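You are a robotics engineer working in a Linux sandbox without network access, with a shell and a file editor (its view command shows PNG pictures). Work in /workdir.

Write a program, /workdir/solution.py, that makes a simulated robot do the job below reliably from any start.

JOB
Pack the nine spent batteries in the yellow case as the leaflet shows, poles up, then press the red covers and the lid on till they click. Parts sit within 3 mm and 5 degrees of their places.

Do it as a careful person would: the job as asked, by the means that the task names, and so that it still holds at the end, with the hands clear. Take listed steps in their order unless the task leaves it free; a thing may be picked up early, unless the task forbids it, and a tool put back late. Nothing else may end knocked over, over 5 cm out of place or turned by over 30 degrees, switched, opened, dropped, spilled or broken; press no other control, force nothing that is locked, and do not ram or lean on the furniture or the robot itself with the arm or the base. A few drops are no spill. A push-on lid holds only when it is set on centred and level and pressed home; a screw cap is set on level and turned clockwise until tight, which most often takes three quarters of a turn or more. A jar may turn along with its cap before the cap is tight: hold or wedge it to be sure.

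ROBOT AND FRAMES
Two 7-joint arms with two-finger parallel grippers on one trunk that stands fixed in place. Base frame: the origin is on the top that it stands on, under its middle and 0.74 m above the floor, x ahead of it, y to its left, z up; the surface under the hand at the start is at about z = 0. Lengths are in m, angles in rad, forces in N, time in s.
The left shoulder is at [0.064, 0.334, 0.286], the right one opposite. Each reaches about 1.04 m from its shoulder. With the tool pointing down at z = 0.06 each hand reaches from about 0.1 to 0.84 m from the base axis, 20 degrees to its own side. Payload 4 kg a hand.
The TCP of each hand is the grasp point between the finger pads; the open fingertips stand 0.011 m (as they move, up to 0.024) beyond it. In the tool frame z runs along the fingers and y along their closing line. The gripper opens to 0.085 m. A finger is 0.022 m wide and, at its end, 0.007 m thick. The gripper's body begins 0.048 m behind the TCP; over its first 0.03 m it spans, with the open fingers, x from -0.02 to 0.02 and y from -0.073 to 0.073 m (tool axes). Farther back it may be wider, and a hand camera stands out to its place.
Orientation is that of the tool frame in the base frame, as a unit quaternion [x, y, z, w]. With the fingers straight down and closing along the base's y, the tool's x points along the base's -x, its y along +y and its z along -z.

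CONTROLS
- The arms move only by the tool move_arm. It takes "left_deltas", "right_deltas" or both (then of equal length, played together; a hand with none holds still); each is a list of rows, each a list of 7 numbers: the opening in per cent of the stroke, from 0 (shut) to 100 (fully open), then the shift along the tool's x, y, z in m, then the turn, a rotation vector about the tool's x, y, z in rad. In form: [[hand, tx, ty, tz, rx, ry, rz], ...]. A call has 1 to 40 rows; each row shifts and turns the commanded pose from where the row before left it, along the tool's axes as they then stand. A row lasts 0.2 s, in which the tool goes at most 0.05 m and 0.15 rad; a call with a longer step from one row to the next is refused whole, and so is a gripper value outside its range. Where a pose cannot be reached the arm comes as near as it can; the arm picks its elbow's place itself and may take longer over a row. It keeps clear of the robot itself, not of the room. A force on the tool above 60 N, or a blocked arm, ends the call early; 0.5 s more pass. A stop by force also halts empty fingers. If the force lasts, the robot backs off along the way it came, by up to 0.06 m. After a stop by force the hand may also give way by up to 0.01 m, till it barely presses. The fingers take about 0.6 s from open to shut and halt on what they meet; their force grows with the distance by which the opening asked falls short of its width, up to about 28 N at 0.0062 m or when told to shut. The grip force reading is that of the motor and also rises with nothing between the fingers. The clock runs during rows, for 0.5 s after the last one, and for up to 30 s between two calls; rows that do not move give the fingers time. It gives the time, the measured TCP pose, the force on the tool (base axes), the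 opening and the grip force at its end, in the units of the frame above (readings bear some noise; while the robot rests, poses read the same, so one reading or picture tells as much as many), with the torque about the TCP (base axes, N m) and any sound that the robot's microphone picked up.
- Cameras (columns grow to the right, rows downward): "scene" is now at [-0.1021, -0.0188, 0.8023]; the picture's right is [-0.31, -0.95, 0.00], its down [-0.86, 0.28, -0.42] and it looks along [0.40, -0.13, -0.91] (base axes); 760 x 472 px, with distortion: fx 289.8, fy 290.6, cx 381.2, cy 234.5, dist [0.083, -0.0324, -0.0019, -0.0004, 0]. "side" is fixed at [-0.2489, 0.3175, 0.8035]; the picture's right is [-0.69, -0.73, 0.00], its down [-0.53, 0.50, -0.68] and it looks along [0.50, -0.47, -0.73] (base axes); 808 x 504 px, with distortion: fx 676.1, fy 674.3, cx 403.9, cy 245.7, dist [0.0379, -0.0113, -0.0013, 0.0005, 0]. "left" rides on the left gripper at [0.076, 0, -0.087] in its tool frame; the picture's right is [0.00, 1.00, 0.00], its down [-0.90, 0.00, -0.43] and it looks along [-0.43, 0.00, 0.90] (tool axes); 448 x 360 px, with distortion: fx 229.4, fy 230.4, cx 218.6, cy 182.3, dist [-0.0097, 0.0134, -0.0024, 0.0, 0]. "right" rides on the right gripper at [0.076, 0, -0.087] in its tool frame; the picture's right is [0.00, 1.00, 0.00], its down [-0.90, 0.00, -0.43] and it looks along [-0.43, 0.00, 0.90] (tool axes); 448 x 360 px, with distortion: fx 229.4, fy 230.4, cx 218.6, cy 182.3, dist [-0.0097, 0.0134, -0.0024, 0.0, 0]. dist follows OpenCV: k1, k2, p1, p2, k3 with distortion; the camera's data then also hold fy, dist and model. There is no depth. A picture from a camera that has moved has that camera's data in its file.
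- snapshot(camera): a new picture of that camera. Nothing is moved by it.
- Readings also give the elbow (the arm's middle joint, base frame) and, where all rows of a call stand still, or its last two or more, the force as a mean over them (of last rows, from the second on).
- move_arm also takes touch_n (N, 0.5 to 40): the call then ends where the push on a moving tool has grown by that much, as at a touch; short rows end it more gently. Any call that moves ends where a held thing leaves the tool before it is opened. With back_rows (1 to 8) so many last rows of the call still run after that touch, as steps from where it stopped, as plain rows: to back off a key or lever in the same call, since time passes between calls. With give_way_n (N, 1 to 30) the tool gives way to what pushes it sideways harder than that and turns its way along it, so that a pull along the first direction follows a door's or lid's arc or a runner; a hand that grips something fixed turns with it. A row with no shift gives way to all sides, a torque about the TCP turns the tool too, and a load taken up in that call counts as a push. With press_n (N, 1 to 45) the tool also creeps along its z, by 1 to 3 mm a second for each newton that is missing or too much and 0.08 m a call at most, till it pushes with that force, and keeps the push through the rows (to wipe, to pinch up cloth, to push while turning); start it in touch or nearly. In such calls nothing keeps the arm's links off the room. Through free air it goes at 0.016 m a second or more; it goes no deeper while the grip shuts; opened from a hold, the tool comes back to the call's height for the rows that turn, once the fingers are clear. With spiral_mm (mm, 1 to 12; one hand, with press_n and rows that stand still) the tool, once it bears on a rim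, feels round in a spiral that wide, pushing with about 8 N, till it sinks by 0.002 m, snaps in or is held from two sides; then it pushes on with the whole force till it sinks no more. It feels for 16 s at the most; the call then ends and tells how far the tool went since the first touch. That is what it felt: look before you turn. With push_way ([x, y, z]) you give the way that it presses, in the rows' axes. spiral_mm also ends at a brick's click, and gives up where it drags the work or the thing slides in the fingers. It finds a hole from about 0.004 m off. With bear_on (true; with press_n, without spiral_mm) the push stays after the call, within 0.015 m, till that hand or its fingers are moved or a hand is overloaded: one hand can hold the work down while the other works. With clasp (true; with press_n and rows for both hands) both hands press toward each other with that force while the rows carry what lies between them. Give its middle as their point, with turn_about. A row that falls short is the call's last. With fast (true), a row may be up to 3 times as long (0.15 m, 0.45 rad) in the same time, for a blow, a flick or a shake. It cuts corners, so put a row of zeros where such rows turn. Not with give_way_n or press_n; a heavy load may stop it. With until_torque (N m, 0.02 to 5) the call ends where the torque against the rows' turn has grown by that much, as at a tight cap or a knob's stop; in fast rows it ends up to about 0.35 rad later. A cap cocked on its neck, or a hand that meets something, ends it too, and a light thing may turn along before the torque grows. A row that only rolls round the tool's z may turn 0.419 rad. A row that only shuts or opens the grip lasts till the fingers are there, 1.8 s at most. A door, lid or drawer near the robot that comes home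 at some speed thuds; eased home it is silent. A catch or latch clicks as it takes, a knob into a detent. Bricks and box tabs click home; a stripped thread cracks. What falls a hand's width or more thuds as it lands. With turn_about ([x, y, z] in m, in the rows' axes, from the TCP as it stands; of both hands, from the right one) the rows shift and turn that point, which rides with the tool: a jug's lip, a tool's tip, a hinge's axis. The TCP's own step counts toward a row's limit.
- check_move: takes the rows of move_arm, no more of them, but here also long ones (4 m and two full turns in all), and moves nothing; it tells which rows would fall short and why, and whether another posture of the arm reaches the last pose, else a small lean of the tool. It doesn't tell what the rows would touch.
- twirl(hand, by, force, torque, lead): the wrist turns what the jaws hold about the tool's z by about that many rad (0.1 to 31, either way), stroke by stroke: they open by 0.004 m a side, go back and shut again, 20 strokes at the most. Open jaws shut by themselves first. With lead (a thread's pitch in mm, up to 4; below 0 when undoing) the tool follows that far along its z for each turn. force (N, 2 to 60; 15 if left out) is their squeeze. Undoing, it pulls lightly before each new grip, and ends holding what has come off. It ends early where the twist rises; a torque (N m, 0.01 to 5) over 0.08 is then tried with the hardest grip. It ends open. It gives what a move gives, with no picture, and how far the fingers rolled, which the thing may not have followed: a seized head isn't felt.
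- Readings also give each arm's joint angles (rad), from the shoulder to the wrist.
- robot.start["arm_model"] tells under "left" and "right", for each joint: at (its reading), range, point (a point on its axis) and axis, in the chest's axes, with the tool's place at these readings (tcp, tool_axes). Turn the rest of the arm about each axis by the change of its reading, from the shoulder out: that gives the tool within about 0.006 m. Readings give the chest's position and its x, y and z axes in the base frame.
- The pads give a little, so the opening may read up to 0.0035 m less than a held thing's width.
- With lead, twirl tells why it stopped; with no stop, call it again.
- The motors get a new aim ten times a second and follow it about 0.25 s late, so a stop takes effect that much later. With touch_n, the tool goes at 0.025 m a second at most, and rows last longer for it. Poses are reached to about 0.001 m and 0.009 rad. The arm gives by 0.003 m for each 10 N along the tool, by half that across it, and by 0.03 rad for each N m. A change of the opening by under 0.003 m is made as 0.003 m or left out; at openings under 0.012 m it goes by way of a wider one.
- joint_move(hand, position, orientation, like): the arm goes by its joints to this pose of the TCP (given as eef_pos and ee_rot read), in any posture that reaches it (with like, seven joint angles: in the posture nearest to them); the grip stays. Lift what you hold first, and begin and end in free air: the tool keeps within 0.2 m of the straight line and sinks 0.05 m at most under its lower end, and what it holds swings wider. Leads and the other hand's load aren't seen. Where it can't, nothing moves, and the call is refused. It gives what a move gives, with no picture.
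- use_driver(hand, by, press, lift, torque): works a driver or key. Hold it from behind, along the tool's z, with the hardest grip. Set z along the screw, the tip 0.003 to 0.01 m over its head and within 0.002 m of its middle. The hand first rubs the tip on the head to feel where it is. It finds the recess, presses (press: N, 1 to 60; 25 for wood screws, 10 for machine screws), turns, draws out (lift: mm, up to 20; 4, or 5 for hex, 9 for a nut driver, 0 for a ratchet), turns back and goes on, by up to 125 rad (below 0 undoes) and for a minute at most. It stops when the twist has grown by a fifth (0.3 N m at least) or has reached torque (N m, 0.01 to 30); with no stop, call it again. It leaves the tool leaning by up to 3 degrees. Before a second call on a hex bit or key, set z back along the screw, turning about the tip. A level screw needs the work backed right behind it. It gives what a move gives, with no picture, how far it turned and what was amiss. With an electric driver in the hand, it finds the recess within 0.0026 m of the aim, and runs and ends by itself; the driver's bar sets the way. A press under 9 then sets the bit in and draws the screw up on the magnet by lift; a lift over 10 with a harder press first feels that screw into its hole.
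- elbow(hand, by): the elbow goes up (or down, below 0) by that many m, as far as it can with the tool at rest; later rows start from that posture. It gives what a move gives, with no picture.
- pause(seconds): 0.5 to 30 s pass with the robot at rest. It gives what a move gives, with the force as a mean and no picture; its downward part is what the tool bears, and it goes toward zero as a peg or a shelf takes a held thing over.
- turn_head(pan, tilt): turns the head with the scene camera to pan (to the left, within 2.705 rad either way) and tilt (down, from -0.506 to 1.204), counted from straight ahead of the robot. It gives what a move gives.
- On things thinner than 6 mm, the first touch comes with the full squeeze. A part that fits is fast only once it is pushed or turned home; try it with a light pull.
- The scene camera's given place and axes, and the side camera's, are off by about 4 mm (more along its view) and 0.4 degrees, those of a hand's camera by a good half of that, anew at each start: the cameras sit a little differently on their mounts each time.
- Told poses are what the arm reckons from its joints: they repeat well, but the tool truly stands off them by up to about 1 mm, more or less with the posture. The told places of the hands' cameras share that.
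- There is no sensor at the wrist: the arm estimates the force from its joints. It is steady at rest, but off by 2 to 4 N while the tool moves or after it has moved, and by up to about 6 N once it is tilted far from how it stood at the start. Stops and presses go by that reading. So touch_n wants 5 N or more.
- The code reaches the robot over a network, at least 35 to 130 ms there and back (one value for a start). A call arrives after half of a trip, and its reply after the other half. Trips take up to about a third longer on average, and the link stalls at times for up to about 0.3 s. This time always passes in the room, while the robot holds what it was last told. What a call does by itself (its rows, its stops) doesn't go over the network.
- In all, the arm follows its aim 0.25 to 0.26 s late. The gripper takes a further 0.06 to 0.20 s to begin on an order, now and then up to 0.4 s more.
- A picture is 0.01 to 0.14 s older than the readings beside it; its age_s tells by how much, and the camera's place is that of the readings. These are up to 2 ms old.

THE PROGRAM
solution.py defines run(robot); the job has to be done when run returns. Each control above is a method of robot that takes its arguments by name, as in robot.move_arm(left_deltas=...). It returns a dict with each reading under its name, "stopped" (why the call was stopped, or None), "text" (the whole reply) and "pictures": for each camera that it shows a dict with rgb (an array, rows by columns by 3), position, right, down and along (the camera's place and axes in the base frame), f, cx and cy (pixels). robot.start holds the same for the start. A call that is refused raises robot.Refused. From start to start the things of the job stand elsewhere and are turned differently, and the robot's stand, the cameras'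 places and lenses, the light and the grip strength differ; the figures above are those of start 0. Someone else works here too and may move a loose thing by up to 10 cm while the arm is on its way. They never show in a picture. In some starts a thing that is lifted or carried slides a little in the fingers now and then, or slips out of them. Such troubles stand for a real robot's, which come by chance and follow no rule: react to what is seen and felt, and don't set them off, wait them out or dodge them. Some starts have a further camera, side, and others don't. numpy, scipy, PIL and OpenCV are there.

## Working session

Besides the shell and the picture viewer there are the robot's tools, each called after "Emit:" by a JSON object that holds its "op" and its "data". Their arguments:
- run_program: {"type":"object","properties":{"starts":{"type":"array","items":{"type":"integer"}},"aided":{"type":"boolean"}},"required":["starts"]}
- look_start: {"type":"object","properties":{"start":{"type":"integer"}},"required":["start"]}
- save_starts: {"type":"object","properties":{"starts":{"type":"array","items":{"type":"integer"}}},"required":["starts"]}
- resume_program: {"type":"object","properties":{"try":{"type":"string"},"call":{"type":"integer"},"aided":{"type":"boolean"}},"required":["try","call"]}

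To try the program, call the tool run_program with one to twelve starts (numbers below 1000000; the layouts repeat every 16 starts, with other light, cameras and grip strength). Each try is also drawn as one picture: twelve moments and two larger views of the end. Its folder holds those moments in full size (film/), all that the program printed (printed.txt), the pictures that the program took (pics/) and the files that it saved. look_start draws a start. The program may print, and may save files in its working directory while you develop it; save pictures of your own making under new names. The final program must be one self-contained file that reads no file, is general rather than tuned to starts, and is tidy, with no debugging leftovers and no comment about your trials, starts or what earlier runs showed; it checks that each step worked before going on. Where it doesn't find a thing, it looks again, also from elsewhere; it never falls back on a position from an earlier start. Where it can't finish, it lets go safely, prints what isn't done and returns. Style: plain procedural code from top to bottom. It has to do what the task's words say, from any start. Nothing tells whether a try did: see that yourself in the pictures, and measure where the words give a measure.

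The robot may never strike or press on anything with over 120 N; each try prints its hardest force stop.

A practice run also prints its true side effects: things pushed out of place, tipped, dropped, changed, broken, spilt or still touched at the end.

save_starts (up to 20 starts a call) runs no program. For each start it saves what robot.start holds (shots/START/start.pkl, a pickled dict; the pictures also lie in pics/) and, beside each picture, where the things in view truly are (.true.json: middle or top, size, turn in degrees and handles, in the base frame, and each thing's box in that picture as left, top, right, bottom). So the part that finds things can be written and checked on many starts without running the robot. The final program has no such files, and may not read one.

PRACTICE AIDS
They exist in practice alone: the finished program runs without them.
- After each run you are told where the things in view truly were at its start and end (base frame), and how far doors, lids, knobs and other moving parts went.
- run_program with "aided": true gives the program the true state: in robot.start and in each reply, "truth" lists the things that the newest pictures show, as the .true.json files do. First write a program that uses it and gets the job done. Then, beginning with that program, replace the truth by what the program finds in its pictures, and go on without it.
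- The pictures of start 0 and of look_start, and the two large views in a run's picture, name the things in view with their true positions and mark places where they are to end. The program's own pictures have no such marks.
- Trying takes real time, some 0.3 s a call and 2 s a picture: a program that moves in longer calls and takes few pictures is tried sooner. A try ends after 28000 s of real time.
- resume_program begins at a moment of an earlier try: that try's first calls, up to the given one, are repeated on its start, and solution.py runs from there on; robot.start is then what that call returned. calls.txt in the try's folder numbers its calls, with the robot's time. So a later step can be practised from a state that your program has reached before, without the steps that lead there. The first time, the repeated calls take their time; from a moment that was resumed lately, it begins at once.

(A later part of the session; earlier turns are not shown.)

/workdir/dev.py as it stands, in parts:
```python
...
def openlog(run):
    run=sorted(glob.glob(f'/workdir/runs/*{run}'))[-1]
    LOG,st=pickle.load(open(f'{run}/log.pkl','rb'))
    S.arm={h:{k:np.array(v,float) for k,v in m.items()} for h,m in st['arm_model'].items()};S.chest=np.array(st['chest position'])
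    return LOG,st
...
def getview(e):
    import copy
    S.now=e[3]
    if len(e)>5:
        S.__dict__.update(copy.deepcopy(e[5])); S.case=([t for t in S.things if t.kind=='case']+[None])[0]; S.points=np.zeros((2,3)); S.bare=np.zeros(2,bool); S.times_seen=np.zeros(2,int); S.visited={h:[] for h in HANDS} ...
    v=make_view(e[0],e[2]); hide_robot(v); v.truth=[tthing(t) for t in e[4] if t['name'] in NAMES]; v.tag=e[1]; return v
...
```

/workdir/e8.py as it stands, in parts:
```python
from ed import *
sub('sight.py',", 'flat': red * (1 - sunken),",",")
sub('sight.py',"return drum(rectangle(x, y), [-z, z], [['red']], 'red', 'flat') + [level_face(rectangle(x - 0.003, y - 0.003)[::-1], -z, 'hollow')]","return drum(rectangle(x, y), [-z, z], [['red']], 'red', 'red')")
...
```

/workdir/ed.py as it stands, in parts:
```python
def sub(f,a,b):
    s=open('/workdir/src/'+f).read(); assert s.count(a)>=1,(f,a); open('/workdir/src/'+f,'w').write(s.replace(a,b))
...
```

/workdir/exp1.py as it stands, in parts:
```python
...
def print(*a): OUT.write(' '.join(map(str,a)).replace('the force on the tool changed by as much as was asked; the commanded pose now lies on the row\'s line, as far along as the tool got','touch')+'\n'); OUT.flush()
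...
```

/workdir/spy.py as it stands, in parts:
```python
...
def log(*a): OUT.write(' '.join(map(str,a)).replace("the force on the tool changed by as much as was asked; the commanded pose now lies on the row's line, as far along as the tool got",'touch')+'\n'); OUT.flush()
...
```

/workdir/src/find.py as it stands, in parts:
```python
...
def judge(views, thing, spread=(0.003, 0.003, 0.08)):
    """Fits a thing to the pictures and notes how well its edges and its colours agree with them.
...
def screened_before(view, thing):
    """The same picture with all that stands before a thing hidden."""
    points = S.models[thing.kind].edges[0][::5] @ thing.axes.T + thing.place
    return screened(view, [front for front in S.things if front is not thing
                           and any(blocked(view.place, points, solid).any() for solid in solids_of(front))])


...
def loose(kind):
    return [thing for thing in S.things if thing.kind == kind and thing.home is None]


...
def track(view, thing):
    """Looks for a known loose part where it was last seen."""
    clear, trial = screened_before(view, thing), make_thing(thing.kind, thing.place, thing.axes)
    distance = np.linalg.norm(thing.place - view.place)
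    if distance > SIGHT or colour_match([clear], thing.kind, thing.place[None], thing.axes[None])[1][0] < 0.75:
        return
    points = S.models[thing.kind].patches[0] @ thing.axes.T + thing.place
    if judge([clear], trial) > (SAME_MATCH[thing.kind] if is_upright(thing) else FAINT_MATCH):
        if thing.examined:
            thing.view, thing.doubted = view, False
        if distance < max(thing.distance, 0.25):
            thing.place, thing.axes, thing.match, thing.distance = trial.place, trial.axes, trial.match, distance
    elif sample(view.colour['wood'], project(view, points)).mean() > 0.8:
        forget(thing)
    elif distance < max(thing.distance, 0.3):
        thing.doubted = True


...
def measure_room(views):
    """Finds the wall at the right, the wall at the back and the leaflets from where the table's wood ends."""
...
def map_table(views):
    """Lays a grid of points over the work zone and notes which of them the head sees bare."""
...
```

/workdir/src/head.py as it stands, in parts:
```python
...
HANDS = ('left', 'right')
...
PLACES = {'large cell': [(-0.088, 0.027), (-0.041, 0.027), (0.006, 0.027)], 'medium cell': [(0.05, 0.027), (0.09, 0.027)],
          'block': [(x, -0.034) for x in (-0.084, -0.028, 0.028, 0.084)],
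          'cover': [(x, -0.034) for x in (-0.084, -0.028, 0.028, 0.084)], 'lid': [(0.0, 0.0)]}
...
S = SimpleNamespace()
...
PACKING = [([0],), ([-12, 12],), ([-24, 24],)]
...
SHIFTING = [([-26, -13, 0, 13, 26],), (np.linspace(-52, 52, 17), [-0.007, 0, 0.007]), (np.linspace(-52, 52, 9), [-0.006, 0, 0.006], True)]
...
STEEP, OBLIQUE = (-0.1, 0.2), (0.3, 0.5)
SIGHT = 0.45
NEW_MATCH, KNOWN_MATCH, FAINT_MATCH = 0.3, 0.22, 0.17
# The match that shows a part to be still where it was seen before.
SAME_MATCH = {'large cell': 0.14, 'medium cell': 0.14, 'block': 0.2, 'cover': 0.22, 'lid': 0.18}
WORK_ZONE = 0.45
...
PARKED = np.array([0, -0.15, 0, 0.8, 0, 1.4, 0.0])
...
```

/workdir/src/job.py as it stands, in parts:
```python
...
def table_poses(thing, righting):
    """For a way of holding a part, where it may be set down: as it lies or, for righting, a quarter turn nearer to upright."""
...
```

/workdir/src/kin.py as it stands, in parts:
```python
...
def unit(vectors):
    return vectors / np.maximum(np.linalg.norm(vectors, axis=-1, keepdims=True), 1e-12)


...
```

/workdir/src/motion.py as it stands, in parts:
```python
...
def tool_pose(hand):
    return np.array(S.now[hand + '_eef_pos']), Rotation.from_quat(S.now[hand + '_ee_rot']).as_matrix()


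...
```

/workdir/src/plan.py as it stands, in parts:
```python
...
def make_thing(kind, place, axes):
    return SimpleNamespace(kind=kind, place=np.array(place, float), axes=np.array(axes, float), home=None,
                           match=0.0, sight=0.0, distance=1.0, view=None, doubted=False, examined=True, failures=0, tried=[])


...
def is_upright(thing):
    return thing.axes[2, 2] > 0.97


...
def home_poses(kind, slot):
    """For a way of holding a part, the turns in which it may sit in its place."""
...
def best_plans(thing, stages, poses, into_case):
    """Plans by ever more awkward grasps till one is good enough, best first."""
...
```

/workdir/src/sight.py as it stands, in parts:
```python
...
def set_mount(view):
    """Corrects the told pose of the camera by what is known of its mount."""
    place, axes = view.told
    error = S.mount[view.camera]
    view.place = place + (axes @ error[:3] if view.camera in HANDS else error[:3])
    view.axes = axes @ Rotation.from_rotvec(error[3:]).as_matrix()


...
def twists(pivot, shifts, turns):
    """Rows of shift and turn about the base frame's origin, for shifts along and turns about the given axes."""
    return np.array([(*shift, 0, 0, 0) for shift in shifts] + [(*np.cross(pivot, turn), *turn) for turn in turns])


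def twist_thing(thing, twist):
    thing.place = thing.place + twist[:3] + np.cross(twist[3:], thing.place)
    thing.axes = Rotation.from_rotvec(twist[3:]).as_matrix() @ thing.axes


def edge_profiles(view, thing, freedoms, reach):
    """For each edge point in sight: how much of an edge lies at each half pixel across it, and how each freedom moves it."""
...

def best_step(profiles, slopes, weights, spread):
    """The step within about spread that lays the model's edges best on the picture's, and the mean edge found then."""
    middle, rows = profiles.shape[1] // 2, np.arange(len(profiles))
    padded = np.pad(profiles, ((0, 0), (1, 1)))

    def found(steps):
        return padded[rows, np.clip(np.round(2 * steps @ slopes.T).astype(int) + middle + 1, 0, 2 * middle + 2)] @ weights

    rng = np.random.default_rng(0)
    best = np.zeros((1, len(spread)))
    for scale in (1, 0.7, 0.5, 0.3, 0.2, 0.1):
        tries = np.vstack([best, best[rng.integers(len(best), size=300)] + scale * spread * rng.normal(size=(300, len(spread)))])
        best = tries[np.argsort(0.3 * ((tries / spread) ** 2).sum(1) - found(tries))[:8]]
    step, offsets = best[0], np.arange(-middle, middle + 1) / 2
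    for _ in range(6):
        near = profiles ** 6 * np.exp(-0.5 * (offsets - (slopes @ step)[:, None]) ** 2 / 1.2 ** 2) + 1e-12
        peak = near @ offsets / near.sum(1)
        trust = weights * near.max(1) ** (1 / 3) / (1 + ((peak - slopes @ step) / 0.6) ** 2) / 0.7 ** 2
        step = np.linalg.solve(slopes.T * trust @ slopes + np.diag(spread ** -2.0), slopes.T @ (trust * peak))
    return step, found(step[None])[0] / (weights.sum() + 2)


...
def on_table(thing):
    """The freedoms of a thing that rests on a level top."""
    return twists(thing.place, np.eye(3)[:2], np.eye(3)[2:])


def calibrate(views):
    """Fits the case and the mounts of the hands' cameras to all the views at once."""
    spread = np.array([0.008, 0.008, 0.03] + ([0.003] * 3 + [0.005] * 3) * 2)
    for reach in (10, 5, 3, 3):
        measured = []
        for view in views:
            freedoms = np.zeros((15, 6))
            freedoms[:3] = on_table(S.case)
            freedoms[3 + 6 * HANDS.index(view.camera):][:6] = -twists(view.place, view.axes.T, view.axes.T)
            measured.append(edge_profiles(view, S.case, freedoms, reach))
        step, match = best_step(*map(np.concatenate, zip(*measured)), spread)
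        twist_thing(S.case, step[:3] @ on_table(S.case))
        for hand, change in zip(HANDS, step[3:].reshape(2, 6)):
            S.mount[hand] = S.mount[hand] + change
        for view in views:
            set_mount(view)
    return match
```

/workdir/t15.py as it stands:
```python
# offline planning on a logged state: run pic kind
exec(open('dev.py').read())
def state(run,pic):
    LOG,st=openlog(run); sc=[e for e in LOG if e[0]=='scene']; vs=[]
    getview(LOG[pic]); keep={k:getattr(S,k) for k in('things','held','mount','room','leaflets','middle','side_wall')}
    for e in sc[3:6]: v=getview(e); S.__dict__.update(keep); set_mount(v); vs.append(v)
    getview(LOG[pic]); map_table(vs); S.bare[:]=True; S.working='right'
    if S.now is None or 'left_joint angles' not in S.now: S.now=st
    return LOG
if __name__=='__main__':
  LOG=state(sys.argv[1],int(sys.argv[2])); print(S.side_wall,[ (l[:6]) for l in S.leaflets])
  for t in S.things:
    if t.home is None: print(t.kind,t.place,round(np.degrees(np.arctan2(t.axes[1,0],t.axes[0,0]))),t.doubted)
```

Emit:
{"op": "run_program", "data": {"starts": [908,403,504,605,201,1009], "aided": true}}

```text
start 908: the program ran to its end; ended at 181 s after 102 calls; force stops 0; side effects: none; picture: runs/029_start908/film.png
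truly, at the start (base frame, m): battery case middle [0.25, -0.283, 0.017], turned -91.0 degrees; large round battery middle [0.44, -0.023, 0.031], turned -95.0 degrees; large round battery middle [0.355, -0.064, 0.031], turned 59.0 degrees; large round battery middle [0.125, -0.178, 0.031], turned 137.0 degrees; medium round battery middle [0.264, -0.087, 0.025], turned -24.0 degrees; medium round battery middle [0.383, -0.123, 0.025], turned -126.0 degrees; block battery middle [0.23, -0.563, 0.024], turned -57.0 degrees; block battery middle [0.218, -0.516, 0.024], turned -88.0 degrees; block battery middle [0.444, -0.49, 0.024], turned 12.0 degrees; block battery middle [0.36, -0.611, 0.024], turned -120.0 degrees; pole cover middle [0.079, -0.505, 0.007], turned 128.0 degrees; pole cover middle [0.141, -0.28, 0.007], turned 169.0 degrees; pole cover middle [0.262, -0.468, 0.007], turned 164.0 degrees; pole cover middle [0.384, -0.538, 0.007], turned -42.0 degrees; battery case lid middle [0.392, -0.295, 0.043], turned -88.0 degrees; drag weight middle [0.368, 0.04, 0.006], turned -90.0 degrees
truly, at the end (base frame, m): battery case middle [0.25, -0.283, 0.017], turned -91.0 degrees; large round battery middle [0.44, -0.023, 0.031], turned -95.0 degrees; large round battery middle [0.355, -0.064, 0.031], turned 59.0 degrees; large round battery middle [0.125, -0.178, 0.031], turned 137.0 degrees; medium round battery middle [0.264, -0.087, 0.025], turned -24.0 degrees; medium round battery middle [0.383, -0.123, 0.025], turned -126.0 degrees; block battery middle [0.23, -0.563, 0.024], turned -57.0 degrees; block battery middle [0.218, -0.516, 0.024], turned -88.0 degrees; block battery middle [0.444, -0.49, 0.024], turned 12.0 degrees; block battery middle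 [0.36, -0.611, 0.024], turned -120.0 degrees; pole cover middle [0.079, -0.505, 0.007], turned 128.0 degrees; pole cover middle [0.141, -0.28, 0.007], turned 169.0 degrees; pole cover middle [0.262, -0.468, 0.007], turned 164.0 degrees; pole cover middle [0.384, -0.538, 0.007], turned -42.0 degrees; battery case lid middle [0.392, -0.295, 0.043], turned -88.0 degrees

start 403: the program ran to its end; ended at 182 s after 104 calls; force stops 0; side effects: none; picture: runs/029_start403/film.png
truly, at the start (base frame, m): battery case middle [0.238, -0.105, 0.017], turned -90.0 degrees; large round battery middle [0.112, 0.17, 0.031], turned -12.0 degrees; large round battery middle [0.206, 0.129, 0.031], turned 153.0 degrees; large round battery middle [0.27, 0.096, 0.031], turned 125.0 degrees; medium round battery middle [0.103, -0.097, 0.025], turned 116.0 degrees; medium round battery middle [0.395, 0.121, 0.025], turned 121.0 degrees; block battery middle [0.404, -0.33, 0.024], turned -106.0 degrees; block battery middle [0.331, -0.335, 0.024], turned 74.0 degrees; block battery middle [0.227, -0.401, 0.024], turned 77.0 degrees; block battery middle [0.24, -0.348, 0.024], turned -92.0 degrees; pole cover middle [0.134, -0.17, 0.007], turned 169.0 degrees; pole cover middle [0.156, -0.383, 0.007], turned -75.0 degrees; pole cover middle [0.447, -0.383, 0.007], turned -65.0 degrees; pole cover middle [0.351, -0.394, 0.007], turned 78.0 degrees; battery case lid middle [0.38, -0.072, 0.043], turned -87.0 degrees; battery leaflet middle [0.569, -0.094, 0.133], turned -90.0 degrees
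truly, at the end (base frame, m): battery case middle [0.238, -0.105, 0.017], turned -90.0 degrees; large round battery middle [0.112, 0.17, 0.031], turned -12.0 degrees; large round battery middle [0.206, 0.129, 0.031], turned 153.0 degrees; large round battery middle [0.27, 0.096, 0.031], turned 125.0 degrees; medium round battery middle [0.103, -0.097, 0.025], turned 116.0 degrees; medium round battery middle [0.395, 0.121, 0.025], turned 121.0 degrees; block battery middle [0.404, -0.33, 0.024], turned -106.0 degrees; block battery middle [0.331, -0.335, 0.024], turned 74.0 degrees; block battery middle [0.227, -0.401, 0.024], turned 77.0 degrees; block battery middle [0.24, -0.348, 0.024], turned -92.0 degrees; pole cover middle [0.134, -0.17, 0.007], turned 169.0 degrees; pole cover middle [0.156, -0.383, 0.007], turned -75.0 degrees; pole cover middle [0.447, -0.383, 0.007], turned -65.0 degrees; pole cover middle [0.351, -0.394, 0.007], turned 78.0 degrees; battery case lid middle [0.38, -0.072, 0.043], turned -87.0 degrees

start 504: the program ran to its end; ended at 183 s after 105 calls; force stops 0; side effects: none; picture: runs/029_start504/film.png
truly, at the start (base frame, m): battery case middle [0.251, -0.073, 0.017], turned -89.0 degrees; large round battery middle [0.365, 0.117, 0.031], turned 81.0 degrees; large round battery middle [0.123, 0.029, 0.031], turned -116.0 degrees; large round battery middle [0.305, 0.175, 0.031], turned 75.0 degrees; medium round battery middle [0.299, 0.086, 0.025], turned -14.0 degrees; medium round battery middle [0.485, 0.156, 0.025], turned 30.0 degrees; block battery middle [0.078, -0.087, 0.024], turned -73.0 degrees; block battery middle [0.215, -0.347, 0.024], turned 95.0 degrees; block battery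 middle [0.379, -0.304, 0.024], turned -67.0 degrees; block battery middle [0.12, -0.201, 0.024], turned -19.0 degrees; pole cover middle [0.293, -0.396, 0.007], turned -30.0 degrees; pole cover middle [0.235, -0.24, 0.007], turned 129.0 degrees; pole cover middle [0.433, -0.289, 0.007], turned 78.0 degrees; pole cover middle [0.069, -0.179, 0.007], turned -165.0 degrees; battery case lid middle [0.393, -0.105, 0.043], turned -90.0 degrees; battery leaflet middle [0.577, -0.105, 0.133], turned -90.0 degrees
truly, at the end (base frame, m): battery case middle [0.251, -0.073, 0.017], turned -89.0 degrees; large round battery middle [0.365, 0.117, 0.031], turned 81.0 degrees; large round battery middle [0.123, 0.029, 0.031], turned -116.0 degrees; large round battery middle [0.305, 0.175, 0.031], turned 75.0 degrees; medium round battery middle [0.299, 0.086, 0.025], turned -14.0 degrees; medium round battery middle [0.485, 0.156, 0.025], turned 30.0 degrees; block battery middle [0.078, -0.087, 0.024], turned -73.0 degrees; block battery middle [0.215, -0.347, 0.024], turned 95.0 degrees; block battery middle [0.379, -0.304, 0.024], turned -67.0 degrees; block battery middle [0.12, -0.201, 0.024], turned -19.0 degrees; pole cover middle [0.293, -0.396, 0.007], turned -30.0 degrees; pole cover middle [0.235, -0.24, 0.007], turned 129.0 degrees; pole cover middle [0.433, -0.289, 0.007], turned 78.0 degrees; pole cover middle [0.069, -0.179, 0.007], turned -165.0 degrees; battery case lid middle [0.393, -0.105, 0.043], turned -90.0 degrees

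start 605: the program ran to its end; ended at 182 s after 103 calls; force stops 0; side effects: none; picture: runs/029_start605/film.png
truly, at the start (base frame, m): battery case middle [0.273, -0.149, 0.017], turned -89.0 degrees; large round battery middle [0.39, 0.076, 0.031], turned -165.0 degrees; large round battery middle [0.319, 0.069, 0.031], turned -116.0 degrees; large round battery middle [0.466, 0.072, 0.031], turned 126.0 degrees; medium round battery middle [0.173, -0.159, 0.025], turned -140.0 degrees; medium round battery middle [0.201, 0.076, 0.025], turned -128.0 degrees; block battery middle [0.459, -0.384, 0.024], turned 60.0 degrees; block battery middle [0.47, -0.338, 0.024], turned -11.0 degrees; block battery middle [0.344, -0.41, 0.024], turned 92.0 degrees; block battery middle [0.176, -0.26, 0.024], turned -61.0 degrees; pole cover middle [0.134, -0.096, 0.007], turned 143.0 degrees; pole cover middle [0.169, -0.452, 0.007], turned -83.0 degrees; pole cover middle [0.338, -0.361, 0.007], turned -118.0 degrees; pole cover middle [0.134, -0.368, 0.007], turned 123.0 degrees; battery case lid middle [0.433, -0.112, 0.043], turned -83.0 degrees; battery leaflet middle [0.622, -0.136, 0.133], turned -89.0 degrees
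truly, at the end (base frame, m): battery case middle [0.273, -0.149, 0.017], turned -89.0 degrees; large round battery middle [0.39, 0.076, 0.031], turned -165.0 degrees; large round battery middle [0.319, 0.069, 0.031], turned -116.0 degrees; large round battery middle [0.466, 0.072, 0.031], turned 126.0 degrees; medium round battery middle [0.173, -0.159, 0.025], turned -140.0 degrees; medium round battery middle [0.201, 0.076, 0.025], turned -128.0 degrees; block battery middle [0.459, -0.384, 0.024], turned 60.0 degrees; block battery middle [0.47, -0.338, 0.024], turned -11.0 degrees; block battery middle [0.344, -0.41, 0.024], turned 92.0 degrees; block battery middle [0.176, -0.26, 0.024], turned -61.0 degrees; pole cover middle [0.134, -0.096, 0.007], turned 143.0 degrees; pole cover middle [0.338, -0.361, 0.007], turned -118.0 degrees; pole cover middle [0.134, -0.368, 0.007], turned 123.0 degrees; battery case lid middle [0.433, -0.112, 0.043], turned -83.0 degrees

start 201: the program ran to its end; ended at 190 s after 104 calls; force stops 0; side effects: none; picture: runs/029_start201/film.png
truly, at the start (base frame, m): battery case middle [0.301, -0.104, 0.017], turned -89.0 degrees; large round battery middle [0.325, 0.106, 0.031], turned 118.0 degrees; large round battery middle [0.218, -0.278, 0.031], turned 62.0 degrees; large round battery middle [0.12, 0.011, 0.031], turned 80.0 degrees; medium round battery middle [0.188, -0.188, 0.025], turned -152.0 degrees; medium round battery middle [0.439, 0.115, 0.025], turned 150.0 degrees; block battery middle [0.358, -0.283, 0.024], turned 5.0 degrees; block battery middle [0.458, -0.405, 0.024], turned -165.0 degrees; block battery middle [0.256, -0.359, 0.024], turned -49.0 degrees; block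 battery middle [0.364, -0.362, 0.024], turned 45.0 degrees; pole cover middle [0.535, -0.377, 0.007], turned -33.0 degrees; pole cover middle [0.15, -0.341, 0.007], turned -58.0 degrees; pole cover middle [0.204, -0.396, 0.007], turned 91.0 degrees; pole cover middle [0.471, -0.293, 0.007], turned 22.0 degrees; battery case lid middle [0.443, -0.105, 0.043], turned -90.0 degrees; battery leaflet middle [0.627, -0.105, 0.133], turned -90.0 degrees
truly, at the end (base frame, m): battery case middle [0.301, -0.104, 0.017], turned -89.0 degrees; large round battery middle [0.325, 0.106, 0.031], turned 118.0 degrees; large round battery middle [0.218, -0.278, 0.031], turned 62.0 degrees; large round battery middle [0.12, 0.011, 0.031], turned 80.0 degrees; medium round battery middle [0.188, -0.188, 0.025], turned -152.0 degrees; medium round battery middle [0.439, 0.115, 0.025], turned 150.0 degrees; block battery middle [0.358, -0.283, 0.024], turned 5.0 degrees; block battery middle [0.458, -0.405, 0.024], turned -165.0 degrees; block battery middle [0.256, -0.359, 0.024], turned -49.0 degrees; block battery middle [0.364, -0.362, 0.024], turned 45.0 degrees; pole cover middle [0.535, -0.377, 0.007], turned -33.0 degrees; pole cover middle [0.15, -0.341, 0.007], turned -58.0 degrees; pole cover middle [0.204, -0.396, 0.007], turned 91.0 degrees; pole cover middle [0.471, -0.293, 0.007], turned 22.0 degrees; battery case lid middle [0.443, -0.105, 0.043], turned -90.0 degrees

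start 1009: the program ran to its end; ended at 93 s after 58 calls; force stops 0; side effects: none; picture: runs/029_start1009/film.png
truly, at the start (base frame, m): battery case middle [0.302, -0.479, 0.017], turned -89.0 degrees; large round battery middle [0.311, -0.312, 0.031], turned -25.0 degrees; large round battery middle [0.338, -0.223, 0.031], turned 87.0 degrees; large round battery middle [0.23, -0.284, 0.031], turned -169.0 degrees; medium round battery middle [0.466, -0.288, 0.025], turned 166.0 degrees; medium round battery middle [0.114, -0.409, 0.025], turned -115.0 degrees; block battery middle [0.398, -0.728, 0.024], turned -118.0 degrees; block battery middle [0.101, -0.562, 0.024], turned -6.0 degrees; block battery middle [0.331, -0.695, 0.024], turned -3.0 degrees; block battery middle [0.449, -0.676, 0.024], turned -100.0 degrees; pole cover middle [0.431, -0.624, 0.007], turned 128.0 degrees; pole cover middle [0.148, -0.659, 0.007], turned 35.0 degrees; pole cover middle [0.513, -0.755, 0.007], turned 166.0 degrees; pole cover middle [0.252, -0.669, 0.007], turned -64.0 degrees; battery case lid middle [0.443, -0.455, 0.043], turned -90.0 degrees; twine stand leaflet middle [0.627, 0.065, 0.133], turned -90.0 degrees
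truly, at the end (base frame, m): battery case middle [0.302, -0.479, 0.017], turned -89.0 degrees; large round battery middle [0.311, -0.312, 0.031], turned -25.0 degrees; large round battery middle [0.338, -0.223, 0.031], turned 87.0 degrees; large round battery middle [0.23, -0.284, 0.031], turned -169.0 degrees; medium round battery middle [0.466, -0.288, 0.025], turned 166.0 degrees; medium round battery middle [0.114, -0.409, 0.025], turned -115.0 degrees; block battery middle [0.398, -0.728, 0.024], turned -118.0 degrees; block battery middle [0.101, -0.562, 0.024], turned -6.0 degrees; block battery middle [0.331, -0.695, 0.024], turned -3.0 degrees; block battery middle [0.449, -0.676, 0.024], turned -100.0 degrees; pole cover middle [0.431, -0.624, 0.007], turned 128.0 degrees; pole cover middle [0.148, -0.659, 0.007], turned 35.0 degrees; pole cover middle [0.513, -0.755, 0.007], turned 166.0 degrees; pole cover middle [0.252, -0.669, 0.007], turned -64.0 degrees; battery case lid middle [0.443, -0.455, 0.043], turned -90.0 degrees
```

```bash
cd /workdir && cat > t35.py <<'E'
exec(open('dev.py').read())
import os
from multiprocessing import Pool
def calibrate2(views,total):
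    spread = np.array([0.008, 0.008, 0.03] + ([0.003] * 3 + [0.005] * 3) * 2)
    return calibrate(views)
def one(st):
    LOG,_=openlog('029_start'+st)
    idx=[i for i,e in enumerate(LOG) if e[0]!='scene' and i>=8]
    base=[i for i in idx if LOG[i][1]=='study_room']; extra=[i for i in idx if i not in base]
    lean=lambda i:np.degrees(np.arccos(-Rotation.from_quat(LOG[i][3][LOG[i][0]+'_ee_rot']).as_matrix()[2,2].clip(-1,1)))
    per=lambda L,n:[i for h in HANDS for i in [j for j in L if LOG[j][0]==h][:n]]
    a=[i for i in extra if lean(i)<10]; b=[i for i in extra if lean(i)>=10]
    sets={'base':base,'a4':a,'b4':b,'base2+b4':per(base,2)+b,'base3+b3':per(base,3)+per(b,3),'all':idx}
    V={i:getview(LOG[i]) for i in idx}; case0=[t for t in LOG[base[0]][5]['things'] if t.kind=='case'][0]
    mounts={}
    for n,L in sets.items():
        S.mount={c:np.zeros(6) for c in('left','right','scene')}; S.case=make_thing('case',case0.place,case0.axes)
        for i in L: set_mount(V[i])
        m=calibrate([V[i] for i in L]); mounts[n]=dict(S.mount),m
    LOG,_=openlog('027_start'+st); rows={}
    for i,e in enumerate(LOG):
        if 'close_in' in e[1] and i>1 and 'close_in' in LOG[i-1][1] and 'close_in' in LOG[i-2][1] and e[5]['call']-LOG[i-2][5]['call']==4:
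            v=getview(e); p,ax=tool_pose(e[0])
            t=min([t for t in S.things if t.kind!='case' and t.home is None],key=lambda t:np.linalg.norm((t.place-p)[:2])); T=[x for x in v.truth if x.kind==t.kind]
            if not T or not is_upright(t) or t.kind=='lid': continue
            T=min(T,key=lambda x:np.linalg.norm(x.place-t.place))
            for n,(M,_) in mounts.items():
                S.mount=M; set_mount(v); tr=make_thing(t.kind,t.place,t.axes); judge([screened_before(v,t)],tr)
                rows.setdefault((n,e[0]),[]).append([(T.place-tr.place)@unit(ax[:,0]*[1,1,0])*1e3,(T.place-tr.place)@ax[:,1]*1e3])
    return st+f' {len(base)} {len(a)} {len(b)}'+''.join(f"\n   {n:9s} m{mounts[n][1]:.2f} "+' '.join(f"{h[0]} {np.median(rows[n,h],0).round(1)} {(mounts[n][0][h]*1e3).round(0)}" for h in HANDS if (n,h) in rows) for n in sets)
if __name__=='__main__':
    print('\n'.join(Pool(6).map(one,'908 403 504 605 201 1009'.split())))
E
python3 t35.py
```

```text
908 8 8 8
   base      m0.70 l [0.4 0.3] [-1.  1. -3. -1. -1. 12.] r [ 3.9 -0.4] [-2.  6. -3. 10. -9. 10.]
   a4        m0.71 l [0.3 0. ] [-0.  0. -3. -4. -1.  5.] r [-1. -4.] [  3.  -3.  -4. -19. -23.  -2.]
   b4        m0.51 l [ 2.5 -3.7] [  3.   2.  -2. -11.   3.   6.] r [-0.5 -0.6] [ 4.  0. -3. -5. -9. -7.]
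   base2+b4  m0.74 l [0.3 0.4] [-2.  1. -2.  0.  6. -8.] r [ 1.7 -0.8] [ -3.   4.  -3.   4.  -3. -11.]
   base3+b3  m0.71 l [0.2 0.4] [-2.  1. -3. -3.  5. -2.] r [0.9 0.3] [-4.  2. -3. -1. -0. -4.]
   all       m0.71 l [-0.2  0.8] [-1. -0. -3. -5.  1. 10.] r [ 0.1 -0.2] [-2.  0. -4. -8. -7.  9.]
403 8 8 8
   base      m0.71 l [0.1 0. ] [-1. -2.  3. -6.  1.  2.] r [ 2.1 -0.3] [-1.  2.  3.  3. -1. -1.]
   a4        m0.75 l [1.4 0.5] [-1.  0.  3.  0.  4.  4.] r [2. 0.] [-2.  1.  3. -0.  2.  1.]
   b4        m0.78 l [ 1.8 -0.5] [-0. -1.  4. -9.  3.  2.] r [-0.1 -2.3] [ 0. -1.  3. -3.  2. -1.]
   base2+b4  m0.77 l [-0.  -0.5] [ -1.  -2.   3.  -5.   8. -12.] r [ 1.2 -0.6] [ -2.   0.   4.  -3.   7. -15.]
   base3+b3  m0.75 l [-0.2 -0.2] [-1. -2.  3. -7.  7. -9.] r [ 0.8 -0.2] [ -3.  -0.   4.  -6.   9. -11.]
   all       m0.74 l [ 0.4 -0. ] [-2. -1.  3. -5.  7. -8.] r [1.7 0.2] [ -3.   1.   3.  -1.  11. -11.]
504 8 8 8
   base      m0.66 l [0.3 0.4] [-2. -3. -2. -6.  5. -0.] r [ 2.5 -0.8] [ 2.  3. -2.  5.  3.  1.]
   a4        m0.70 l [ 1.5 -0.3] [-0. -1. -3.  1. -1.  5.] r [ 3.6 -0.8] [ 2.  4. -3.  5.  1.  6.]
   b4        m0.76 l [ 1.  -1.5] [ 0. -2. -3. -8.  1. -2.] r [ 1.2 -1.3] [ 2.  0. -1. -6.  7.  3.]
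   base2+b4  m0.74 l [ 0.8 -2.2] [  0.  -2.  -3.  -3.   4. -17.] r [ 2.2 -0.5] [  0.   2.  -1.  -0.  13. -13.]
   base3+b3  m0.70 l [ 0.3 -1.4] [ -0.  -2.  -3.  -5.   5. -14.] r [2.4 0.2] [-1.  2. -1.  0. 16. -9.]
   all       m0.69 l [ 0.7 -0.5] [ -2.  -2.  -2.  -4.   8. -13.] r [ 3.4 -0.4] [-0.  4. -1.  7. 15. -9.]
605 8 8 8
   base      m0.71 l [1.8 1.1] [-1.  1.  0.  3.  7.  3.] r [-1.   1.2] [ 2. -1.  0. -8. -2.  4.]
   a4        m0.74 l [ 2.7 -0.2] [ 0.  2.  1.  4.  1. -2.] r [-0.5  1.1] [ 2.  0. -0. -4.  1.  3.]
   b4        m0.77 l [1.6 1.7] [-1. -0.  1. -2. -6. -4.] r [-0.9  2.1] [ 1.  0. -0. -2. -3.  2.]
   base2+b4  m0.75 l [1.2 0.2] [ 1. -1.  1. -3. -5.  6.] r [-0.5  0.8] [ 3.  0. -0. -5. -3. 11.]
   base3+b3  m0.73 l [1.2 0.6] [-0. -0.  1. -1.  1.  3.] r [-0.9  0.3] [ 3. -0. -0. -7. -6.  6.]
   all       m0.73 l [1.9 0.4] [-0.  1.  1.  2.  2. -0.] r [-0.6  0.6] [ 2.  0. -0. -5. -2.  4.]
201 8 8 8
   base      m0.70 l [-0.2  1.1] [-1.  0.  1.  0.  4.  1.] r [ 1. -1.] [-0.  2.  1. -2. -0.  4.]
   a4        m0.74 l [1.  0.3] [ 1.  2.  2.  4. -2.  3.] r [1.5 0.6] [-2.  2.  1. -1.  7.  8.]
   b4        m0.77 l [0.1 1.7] [-0.  0.  1.  1. -8. -2.] r [-0.6 -1.4] [ 1.  1.  1.  3. -3.  1.]
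   base2+b4  m0.74 l [0.8 0.6] [ 1.  1.  1.  2. -5.  7.] r [ 1.3 -1.2] [ 1.  2.  1. -0. -5. 10.]
   base3+b3  m0.72 l [0.2 1.1] [-0.  0.  1. -0. -0.  7.] r [ 1.5 -1.2] [ 1.  3.  1.  0. -4.  9.]
   all       m0.73 l [0.9 1.2] [-1.  1.  2.  4.  1.  5.] r [ 1.5 -0.8] [ 0.  2.  1. -0. -1.  8.]
1009 4 4 4
   base      m0.77 r [0.5 0.6] [ 0.  4. -1.  0.  2.  2.]
   a4        m0.79 r [-0.3  1.7] [-2.  2. -1. -6.  9.  2.]
   b4        m0.82 r [-2.3  0.5] [ 0.  0. -2. -5.  3.  1.]
   base2+b4  m0.80 r [0.1 1.4] [ 1.  3. -1. -2. -3. 17.]
   base3+b3  m0.78 r [0.1 1.2] [ 1.  3. -1. -2. -3. 17.]
   all       m0.79 r [0.3 1.3] [-0.  3. -1. -1.  2. 11.]
```

```bash
cd /workdir && cat > t36.py <<'E'
exec(open('dev.py').read())
import os
from multiprocessing import Pool
def refine(profiles, slopes, weights, spread, step, so_far):
    middle=profiles.shape[1]//2; offsets = np.arange(-middle, middle + 1) / 2
    for _ in range(6):
        near = profiles ** 6 * np.exp(-0.5 * (offsets - (slopes @ step)[:, None]) ** 2 / 1.2 ** 2) + 1e-12
        peak = near @ offsets / near.sum(1)
        trust = weights * near.max(1) ** (1 / 3) / (1 + ((peak - slopes @ step) / 0.6) ** 2) / 0.7 ** 2
        step = np.linalg.solve(slopes.T * trust @ slopes + np.diag(spread ** -2.0), slopes.T @ (trust * peak) - so_far / spread ** 2)
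    return step
def fine(views,ns,nr,ms=.0022,mr=.004):
    n=len(views)
    spread = np.array([0.008, 0.008, 0.03] + ([ms] * 3 + [mr] * 3) * 2 + ([ns]*3+[nr]*3)*n)
    measured=[]
    for i,view in enumerate(views):
        freedoms = np.zeros((len(spread), 6))
        freedoms[:3] = on_table(S.case)
        freedoms[3 + 6 * HANDS.index(view.camera):][:6] = freedoms[15+6*i:][:6] = -twists(view.place, view.axes.T, view.axes.T)
        measured.append(edge_profiles(view, S.case, freedoms, 3))
    step=refine(*map(np.concatenate, zip(*measured)), spread,np.zeros(len(spread)),np.r_[0,0,0,S.mount['left'],S.mount['right'],np.zeros(6*n)])
    twist_thing(S.case, step[:3] @ on_table(S.case))
    for hand, change in zip(HANDS, step[3:15].reshape(2, 6)):
        S.mount[hand] = S.mount[hand] + change
def one(st):
    LOG,_=openlog('029_start'+st)
    idx=[i for i,e in enumerate(LOG) if e[0]!='scene' and i>=8]
    base=[i for i in idx if LOG[i][1]=='study_room']; extra=[i for i in idx if i not in base]
    lean=lambda i:np.degrees(np.arccos(-Rotation.from_quat(LOG[i][3][LOG[i][0]+'_ee_rot']).as_matrix()[2,2].clip(-1,1)))
    per=lambda L,n:[i for h in HANDS for i in [j for j in L if LOG[j][0]==h][:n]]
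    a=[i for i in extra if lean(i)<10]; b=[i for i in extra if lean(i)>=10]
    sets={'base':base,'base3+b3':per(base,3)+per(b,3),'all':idx}
    V={i:getview(LOG[i]) for i in idx}; case0=[t for t in LOG[base[0]][5]['things'] if t.kind=='case'][0]
    mounts={}
    for n,L in sets.items():
        S.mount={c:np.zeros(6) for c in('left','right','scene')}; S.case=make_thing('case',case0.place,case0.axes)
        for i in L: set_mount(V[i])
        m=calibrate([V[i] for i in L]); M=dict(S.mount); mounts[n,0,0]=M; c=S.case
        for ns,nr in ((1e-6,1e-6),(.0005,.001),(.001,.003)):
            S.mount=dict(M); S.case=make_thing('case',c.place,c.axes)
            for i in L: set_mount(V[i])
            fine([V[i] for i in L],ns,nr); mounts[n,ns,nr]=dict(S.mount)
    LOG,_=openlog('027_start'+st); rows={}
    for i,e in enumerate(LOG):
        if 'close_in' in e[1] and i>1 and 'close_in' in LOG[i-1][1] and 'close_in' in LOG[i-2][1] and e[5]['call']-LOG[i-2][5]['call']==4:
            v=getview(LOG[i-1]); p,ax=tool_pose(e[0])
            t=min([t for t in S.things if t.kind!='case' and t.home is None],key=lambda t:np.linalg.norm((t.place-p)[:2])); T=[x for x in v.truth if x.kind==t.kind]
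            if not T or not is_upright(t) or t.kind=='lid': continue
            T=min(T,key=lambda x:np.linalg.norm(x.place-t.place))
            for n,M in mounts.items():
                S.mount=M; set_mount(v); tr=make_thing(t.kind,t.place,t.axes); judge([screened_before(v,t)],tr)
                rows.setdefault(n,{}).setdefault((st,e[0]),[]).append([(T.place-tr.place)@unit(ax[:,0]*[1,1,0])*1e3,(T.place-tr.place)@ax[:,1]*1e3])
    return rows
if __name__=='__main__':
    R=Pool(6).map(one,'908 403 504 605 201 1009'.split())
    for n in R[0]:
        e=np.array([np.median(v,0) for r in R for v in r[n].values()])
        print(n,'mean',e.mean(0).round(2),'rms',np.sqrt((e**2).mean(0)).round(2),'x',e[:,0].round(1))
E
python3 t36.py
```

```text
('base', 0, 0) mean [0.52 0.2 ] rms [1.23 0.62] x [ 0.2  2.8  1.6 -0.5 -0.3  1.7 -1.2  1.  -0.5  0.7  0.2]
('base', 1e-06, 1e-06) mean [0.48 0.13] rms [1.06 0.6 ] x [ 0.2  2.3  1.5 -0.3  0.   1.4 -1.1  0.9 -0.5  0.7  0.2]
('base', 0.0005, 0.001) mean [0.39 0.07] rms [0.74 0.45] x [ 0.1  1.2  1.   0.2  0.4  1.3 -0.8  0.5 -0.5  0.8  0.1]
('base', 0.001, 0.003) mean [0.26 0.1 ] rms [0.66 0.45] x [ 0.   1.   0.9  0.1  0.4  1.1 -0.9  0.3 -0.5  0.6 -0.2]
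('base3+b3', 0, 0) mean [0.24 0.08] rms [0.81 0.71] x [ 0.1  0.4  0.7 -0.7 -0.2  1.8 -1.1  0.6 -0.2  1.1 -0. ]
('base3+b3', 1e-06, 1e-06) mean [0.31 0.03] rms [0.78 0.68] x [ 0.2  0.4  0.9 -0.5  0.2  1.7 -1.   0.7 -0.1  1.   0. ]
('base3+b3', 0.0005, 0.001) mean [ 0.22 -0.03] rms [0.71 0.52] x [-0.   0.6  0.9 -0.6 -0.2  1.5 -0.7  0.5 -0.2  0.8 -0.2]
('base3+b3', 0.001, 0.003) mean [0.08 0.  ] rms [0.65 0.54] x [-0.   0.4  0.8 -0.6 -0.4  1.3 -0.9  0.4 -0.2  0.6 -0.5]
('all', 0, 0) mean [0.48 0.2 ] rms [1.05 0.64] x [-0.3 -0.2  1.4 -0.3  0.1  2.6 -0.9  1.1  0.4  1.1  0.2]
('all', 1e-06, 1e-06) mean [0.48 0.15] rms [1.   0.61] x [-0.2 -0.2  1.4 -0.2  0.1  2.4 -0.8  1.1  0.4  1.1  0.2]
('all', 0.0005, 0.001) mean [ 0.44 -0.03] rms [0.79 0.48] x [-0.2  0.5  1.2 -0.   0.2  1.8 -0.6  0.9  0.1  1.  -0. ]
('all', 0.001, 0.003) mean [ 0.36 -0.03] rms [0.71 0.49] x [-0.2  0.4  1.   0.   0.4  1.6 -0.7  0.7  0.   0.8 -0.1]
```

```bash
cd /workdir && python3 - <<'E'
from ed import *
s=open('src/sight.py').read()
s=s[:s.index('def calibrate(')]+'''def calibrate(views):
    """Fits the case and the mounts of the hands' cameras to all the views at once.

    In the last round each view may also be off by itself, as the told poses are.
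    """
    for reach, singly in ((10, False), (5, False), (3, False), (3, True)):
        spread = np.array([0.008, 0.008, 0.03] + MOUNT_ERROR * 2 + POSE_ERROR * len(views) * singly)
        so_far = np.r_[np.zeros(3), S.mount['left'], S.mount['right'], np.zeros(len(spread) - 15)]
        measured = []
        for i, view in enumerate(views):
            freedoms = np.zeros((15 + 6 * len(views), 6))
            freedoms[:3] = on_table(S.case)
            freedoms[3 + 6 * HANDS.index(view.camera):][:6] = freedoms[15 + 6 * i:][:6] = -twists(view.place, view.axes.T, view.axes.T)
            measured.append(edge_profiles(view, S.case, freedoms[:len(spread)], reach))
        step, match = best_step(*map(np.concatenate, zip(*measured)), spread, so_far)
        twist_thing(S.case, step[:3] @ on_table(S.case))
        for hand, change in zip(HANDS, step[3:15].reshape(2, 6)):
            S.mount[hand] = S.mount[hand] + change
        for view in views:
            set_mount(view)
    return match
'''
open('src/sight.py','w').write(s)
sub('sight.py','''def best_step(profiles, slopes, weights, spread):
    """The step within about spread that lays the model's edges best on the picture's, and the mean edge found then."""
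''','''def best_step(profiles, slopes, weights, spread, so_far=0.0):
    """The step that lays the model's edges best on the picture's, and the mean edge found then.

    Together with the steps made so far it stays within about spread.
    """
''')
sub('sight.py',"0.3 * ((tries / spread) ** 2)","0.3 * (((so_far + tries) / spread) ** 2)")
sub('sight.py',"slopes.T @ (trust * peak))","slopes.T @ (trust * peak) - so_far / spread ** 2)")
sub('head.py',"SIGHT = 0.45\n","""SIGHT = 0.45
# About how far a camera's mount and a told pose are off: three shifts and three turns.
MOUNT_ERROR, POSE_ERROR = [0.0025] * 3 + [0.004] * 3, [0.001] * 3 + [0.003] * 3
""")
sub('find.py',"        if distance < max(thing.distance, 0.25):\n","        if distance < max(thing.distance, 0.25) and (thing.distance > 0.2 or trial.match > 0.65 * thing.match):\n")
E
cat > t37.py <<'E'
exec(open('dev.py').read())
import os
from multiprocessing import Pool
def one(d):
    LOG,_=openlog(os.path.basename(d))
    base=[i for i,e in enumerate(LOG) if e[0]!='scene' and i>=8 and e[1]=='study_room']
    V=[getview(LOG[i]) for i in base]; case0=[t for t in LOG[base[0]][5]['things'] if t.kind=='case'][0]
    S.mount={c:np.zeros(6) for c in('left','right','scene')}; S.case=make_thing('case',case0.place,case0.axes)
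    for v in V: set_mount(v)
    m=calibrate(V); T=[x for x in V[0].truth if x.kind=='case'][0]; ce=(T.place-S.case.place)[:2]*1e3
    mounts={'new':dict(S.mount),'old':LOG[-1][5]['mount']}; rows={}
    for i,e in enumerate(LOG):
        if 'close_in' in e[1] and i>1 and 'close_in' in LOG[i-1][1] and 'close_in' in LOG[i-2][1] and e[5]['call']-LOG[i-2][5]['call']==4:
            v=getview(e); p,ax=tool_pose(e[0])
            t=min([t for t in S.things if t.kind!='case' and t.home is None],key=lambda t:np.linalg.norm((t.place-p)[:2])); T=[x for x in v.truth if x.kind==t.kind]
            if not T or not is_upright(t) or t.kind=='lid': continue
            T=min(T,key=lambda x:np.linalg.norm(x.place-t.place))
            for n,M in mounts.items():
                S.mount=M; set_mount(v); tr=make_thing(t.kind,t.place,t.axes); judge([screened_before(v,t)],tr)
                rows.setdefault(n,{}).setdefault((d,e[0]),[]).append([(T.place-tr.place)@unit(ax[:,0]*[1,1,0])*1e3,(T.place-tr.place)@ax[:,1]*1e3])
    return rows,m,ce
if __name__=='__main__':
    R=Pool(6).map(one,sorted(glob.glob('runs/027_*'))+sorted(glob.glob('runs/026_*')))
    print(np.array([r[1] for r in R]).round(2)); print(np.array([r[2] for r in R]).T.round(1))
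    for n in R[0][0]:
        e=np.array([np.median(v,0) for r in R for v in r[0][n].values()])
        print(n,'mean',e.mean(0).round(2),'rms',np.sqrt((e**2).mean(0)).round(2),'x',e[:,0].round(1))
E
python3 t37.py
```

```text
[0.75 0.77 0.73 0.74 0.74 0.7  0.72 0.71 0.75 0.73 0.69 0.73 0.75 0.7  0.73 0.72 0.75 0.74]
[[ 0.2  1.4  0.9  0.8  0.3  1.3  1.6  0.6  0.2  0.5 -0.  -0.3  0.1 -0.5 -0.4  0.6  1.6  1.4]
 [-0.8 -0.5 -0.8 -0.4 -0.2  0.4 -1.1 -1.4 -0.9 -0.4 -0.1 -0.7 -1.2 -0.9 -0.2 -0.1 -1.  -0.9]]
new mean [0.44 0.02] rms [0.74 0.42] x [-0.1  0.2 -0.3 -0.1  0.7  0.6  0.7  1.   0.5  1.1  1.7 -0.7  1.1  1.1  0.5  0.3  0.5  0.1  1.5  0.5 -0.   0.5 -0.1 -0.1 -1.1  0.6  1.2  0.1  0.2 -0.   0.5  1.1  1.   0.1]
old mean [0.5  0.01] rms [1.07 0.47] x [-0.1  0.   0.2 -0.2  0.9  0.9  0.   2.3  0.1  0.1  2.5 -1.2  1.7  0.7  0.4  0.6  0.3 -0.1  3.7  0.4  0.1  0.6 -0.2  0.2 -1.4  0.6  1.   0.  -0.   0.1  0.5  1.1  1.1  0.1]
```

```bash
cd /workdir && cat t18.py | head -50
```

```text
__name__='x'
exec(open('t15.py').read())
from multiprocessing import Pool
def one(a):
    run,n,mode=a
    LOG,_=openlog(run); pic=max(i for i,e in enumerate(LOG) if e[1].startswith('search') and i<45); state(run,pic)
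    S.things=[t for t in S.things if t.kind in('case','lid')]; base=list(S.things); rng=np.random.default_rng(len(run)+n); out=[]
    S.now=dict(S.now); 
    for h in HANDS: S.now[h+'_joint angles']=PARKED
    P=S.points[(np.abs(S.points[:,1]-S.middle[1])<.34)&(S.points[:,0]>-.02)&(S.points[:,0]<.56)]
    P=P[np.min([gaps(P+[0,0,.02],s) for s in obstacles()[1:]+trunk_solids()],0)>.025]
    for k in range(n):
        kind=['cover','block','large cell','cover','block','medium cell'][k%6]; R=rests(kind); rest=R[0] if mode=='up' else R[rng.integers(1 if kind=='cover' else 2,len(R))]
        t=make_thing(kind,P[rng.integers(len(P))]+[0,0,half_height(kind,rest)],turn_z(rng.uniform(0,6.3))@rest); S.things=base+[t]; t0=time.time()
        if mode=='up': r='direct' if best_plans(t,PACKING,home_poses(kind,k%2),True) else None
        else: r='direct' if best_plans(t,RIGHTING,table_poses(t,True),False) else None
        r=r or('shift' if best_plans(t,SHIFTING,table_poses(t,False),False) else 'none')
        out.append((kind,round(float(rest[2,2])),round(float(abs(rest[2,0]))),r,run,t.place.round(3),round(np.degrees(np.arctan2(t.axes[1,1],t.axes[0,1]))),round(t.place[1]-S.side_wall,3),time.time()-t0))
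    return out
if len(sys.argv)>1 and sys.argv[1] in('up','tip'):
    from collections import Counter
    import __main__; __name__='__main__'; one.__module__='__main__'
    R=sum(Pool(2).map(one,[(f'014_start{i}',int(sys.argv[2]),sys.argv[1]) for i in(0,3,5,6,7,9,10,12,13,4)]),[])
    for k,v in sorted(Counter(r[:4] for r in R).items()): print(k,v)
    print('time',np.percentile([r[-1] for r in R],[50,90,100]).round(1))
    for r in [r for r in R if r[3]=='none'][:15]: print(r[:-1])
```

```bash
cd /workdir && sed -n 1,25p t15.py; nproc; ls runs | cut -c1-3 | uniq -c | tr '\n' ' '; ls shots | tr '\n' ' '
```

```text
# offline planning on a logged state: run pic kind
exec(open('dev.py').read())
def state(run,pic):
    LOG,st=openlog(run); sc=[e for e in LOG if e[0]=='scene']; vs=[]
    getview(LOG[pic]); keep={k:getattr(S,k) for k in('things','held','mount','room','leaflets','middle','side_wall')}
    for e in sc[3:6]: v=getview(e); S.__dict__.update(keep); set_mount(v); vs.append(v)
    getview(LOG[pic]); map_table(vs); S.bare[:]=True; S.working='right'
    if S.now is None or 'left_joint angles' not in S.now: S.now=st
    return LOG
if __name__=='__main__':
  LOG=state(sys.argv[1],int(sys.argv[2])); print(S.side_wall,[ (l[:6]) for l in S.leaflets])
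  for t in S.things:
    if t.home is None: print(t.kind,t.place,round(np.degrees(np.arctan2(t.axes[1,0],t.axes[0,0]))),t.doubted)
2
      1 002       1 003       1 004       1 005       1 006       1 007       1 008       1 009       1 010       6 011       1 012       2 013      10 014       1 015       4 016       4 017       1 018       2 019       6 020       1 021       1 022       1 023       1 024       1 025       8 026      10 027       1 028       6 029 0 1 10 11 12 13 14 15 2 3 4 5 6 7 8 9 
```

```bash
cd /workdir && cat > t38.py <<'E'
__name__='x'
exec(open('t15.py').read())
import os
from multiprocessing import Pool
def one(run):
    LOG,st=openlog(run); pic=min(i for i,e in enumerate(LOG) if 'close_in' in e[1]); state(run,pic)
    vs=[getview(e) for e in [e for e in LOG if e[0]=='scene'][3:6]]; getview(LOG[pic])
    for v in vs: set_mount(v)
    measure_room(vs); map_table(vs); S.bare[:]=True; S.working='right'; S.now=dict(S.now)
    for h in HANDS: S.now[h+'_joint angles']=PARKED
    out=[]
    for kind in PLACES:
        for t in loose(kind):
            if t.doubted: continue
            r='direct' if best_plans(t,PACKING,home_poses(kind,0),True) else 'shift' if best_plans(t,SHIFTING,table_poses(t,False),False) else 'NONE'
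            if r!='direct': out.append(f'{kind} {t.place[:2].round(3)} {r}')
        S.things=[t for t in S.things if t.kind!=kind]
    return f'{run} {S.leaflets[0][:6].round(3)} '+'; '.join(out)
import __main__; __name__='__main__'; one.__module__='__main__'
seen={}
for d in sorted(glob.glob('runs/02[07]_*')+glob.glob('runs/026_*')+glob.glob('runs/01[467]_*')):
    if os.path.exists(d+'/log.pkl'): seen[int(d.split('start')[1])%16]=os.path.basename(d)
print(sorted(seen))
for r in Pool(2).imap(one,[seen[k] for k in sorted(seen)]): print(r,flush=True)
E
timeout 560 python3 t38.py
```

```text
[0, 1, 2, 3, 4, 5, 6, 7, 8, 9, 10, 11, 12, 13, 14, 15]
020_start0 [ 0.641 -0.105  0.084  0.154  0.215  0.1  ] cover [ 0.048 -0.242] shift
027_start1009 [ 0.686 -0.463  0.084  0.154  0.202  0.1  ] medium cell [ 0.113 -0.408] shift
027_start706 [ 0.691 -0.158  0.084  0.154  0.212  0.1  ] 
027_start403 [ 0.636 -0.098  0.084  0.154  0.212  0.1  ] cover [ 0.156 -0.384] shift
027_start100 [ 0.641 -0.105  0.084  0.154  0.215  0.1  ] 
026_start5 [ 0.641 -0.105  0.084  0.154  0.21   0.1  ] block [ 0.151 -0.337] shift
026_start6 [ 0.651 -0.108  0.084  0.154  0.217  0.1  ] 
027_start807 [ 0.646 -0.11   0.084  0.154  0.215  0.1  ] cover [ 0.15  -0.381] shift
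027_start504 [ 0.636 -0.108  0.084  0.154  0.212  0.1  ] 
027_start201 [ 0.691 -0.108  0.084  0.154  0.212  0.1  ] cover [ 0.534 -0.379] shift
026_start10 [ 0.691 -0.163  0.084  0.154  0.212  0.1  ] 
020_start11 [ 0.641 -0.105  0.084  0.154  0.21   0.1  ] 
027_start908 [ 0.641 -0.308  0.084  0.154  0.212  0.1  ] block [ 0.229 -0.563] shift
027_start605 [ 0.691 -0.143  0.084  0.154  0.212  0.1  ] cover [ 0.133 -0.368] shift; cover [ 0.168 -0.453] shift
027_start302 [ 0.636 -0.148  0.084  0.154  0.212  0.1  ] 
020_start15 [ 0.686 -0.248  0.084  0.154  0.212  0.1  ] block [ 0.131 -0.431] shift
```

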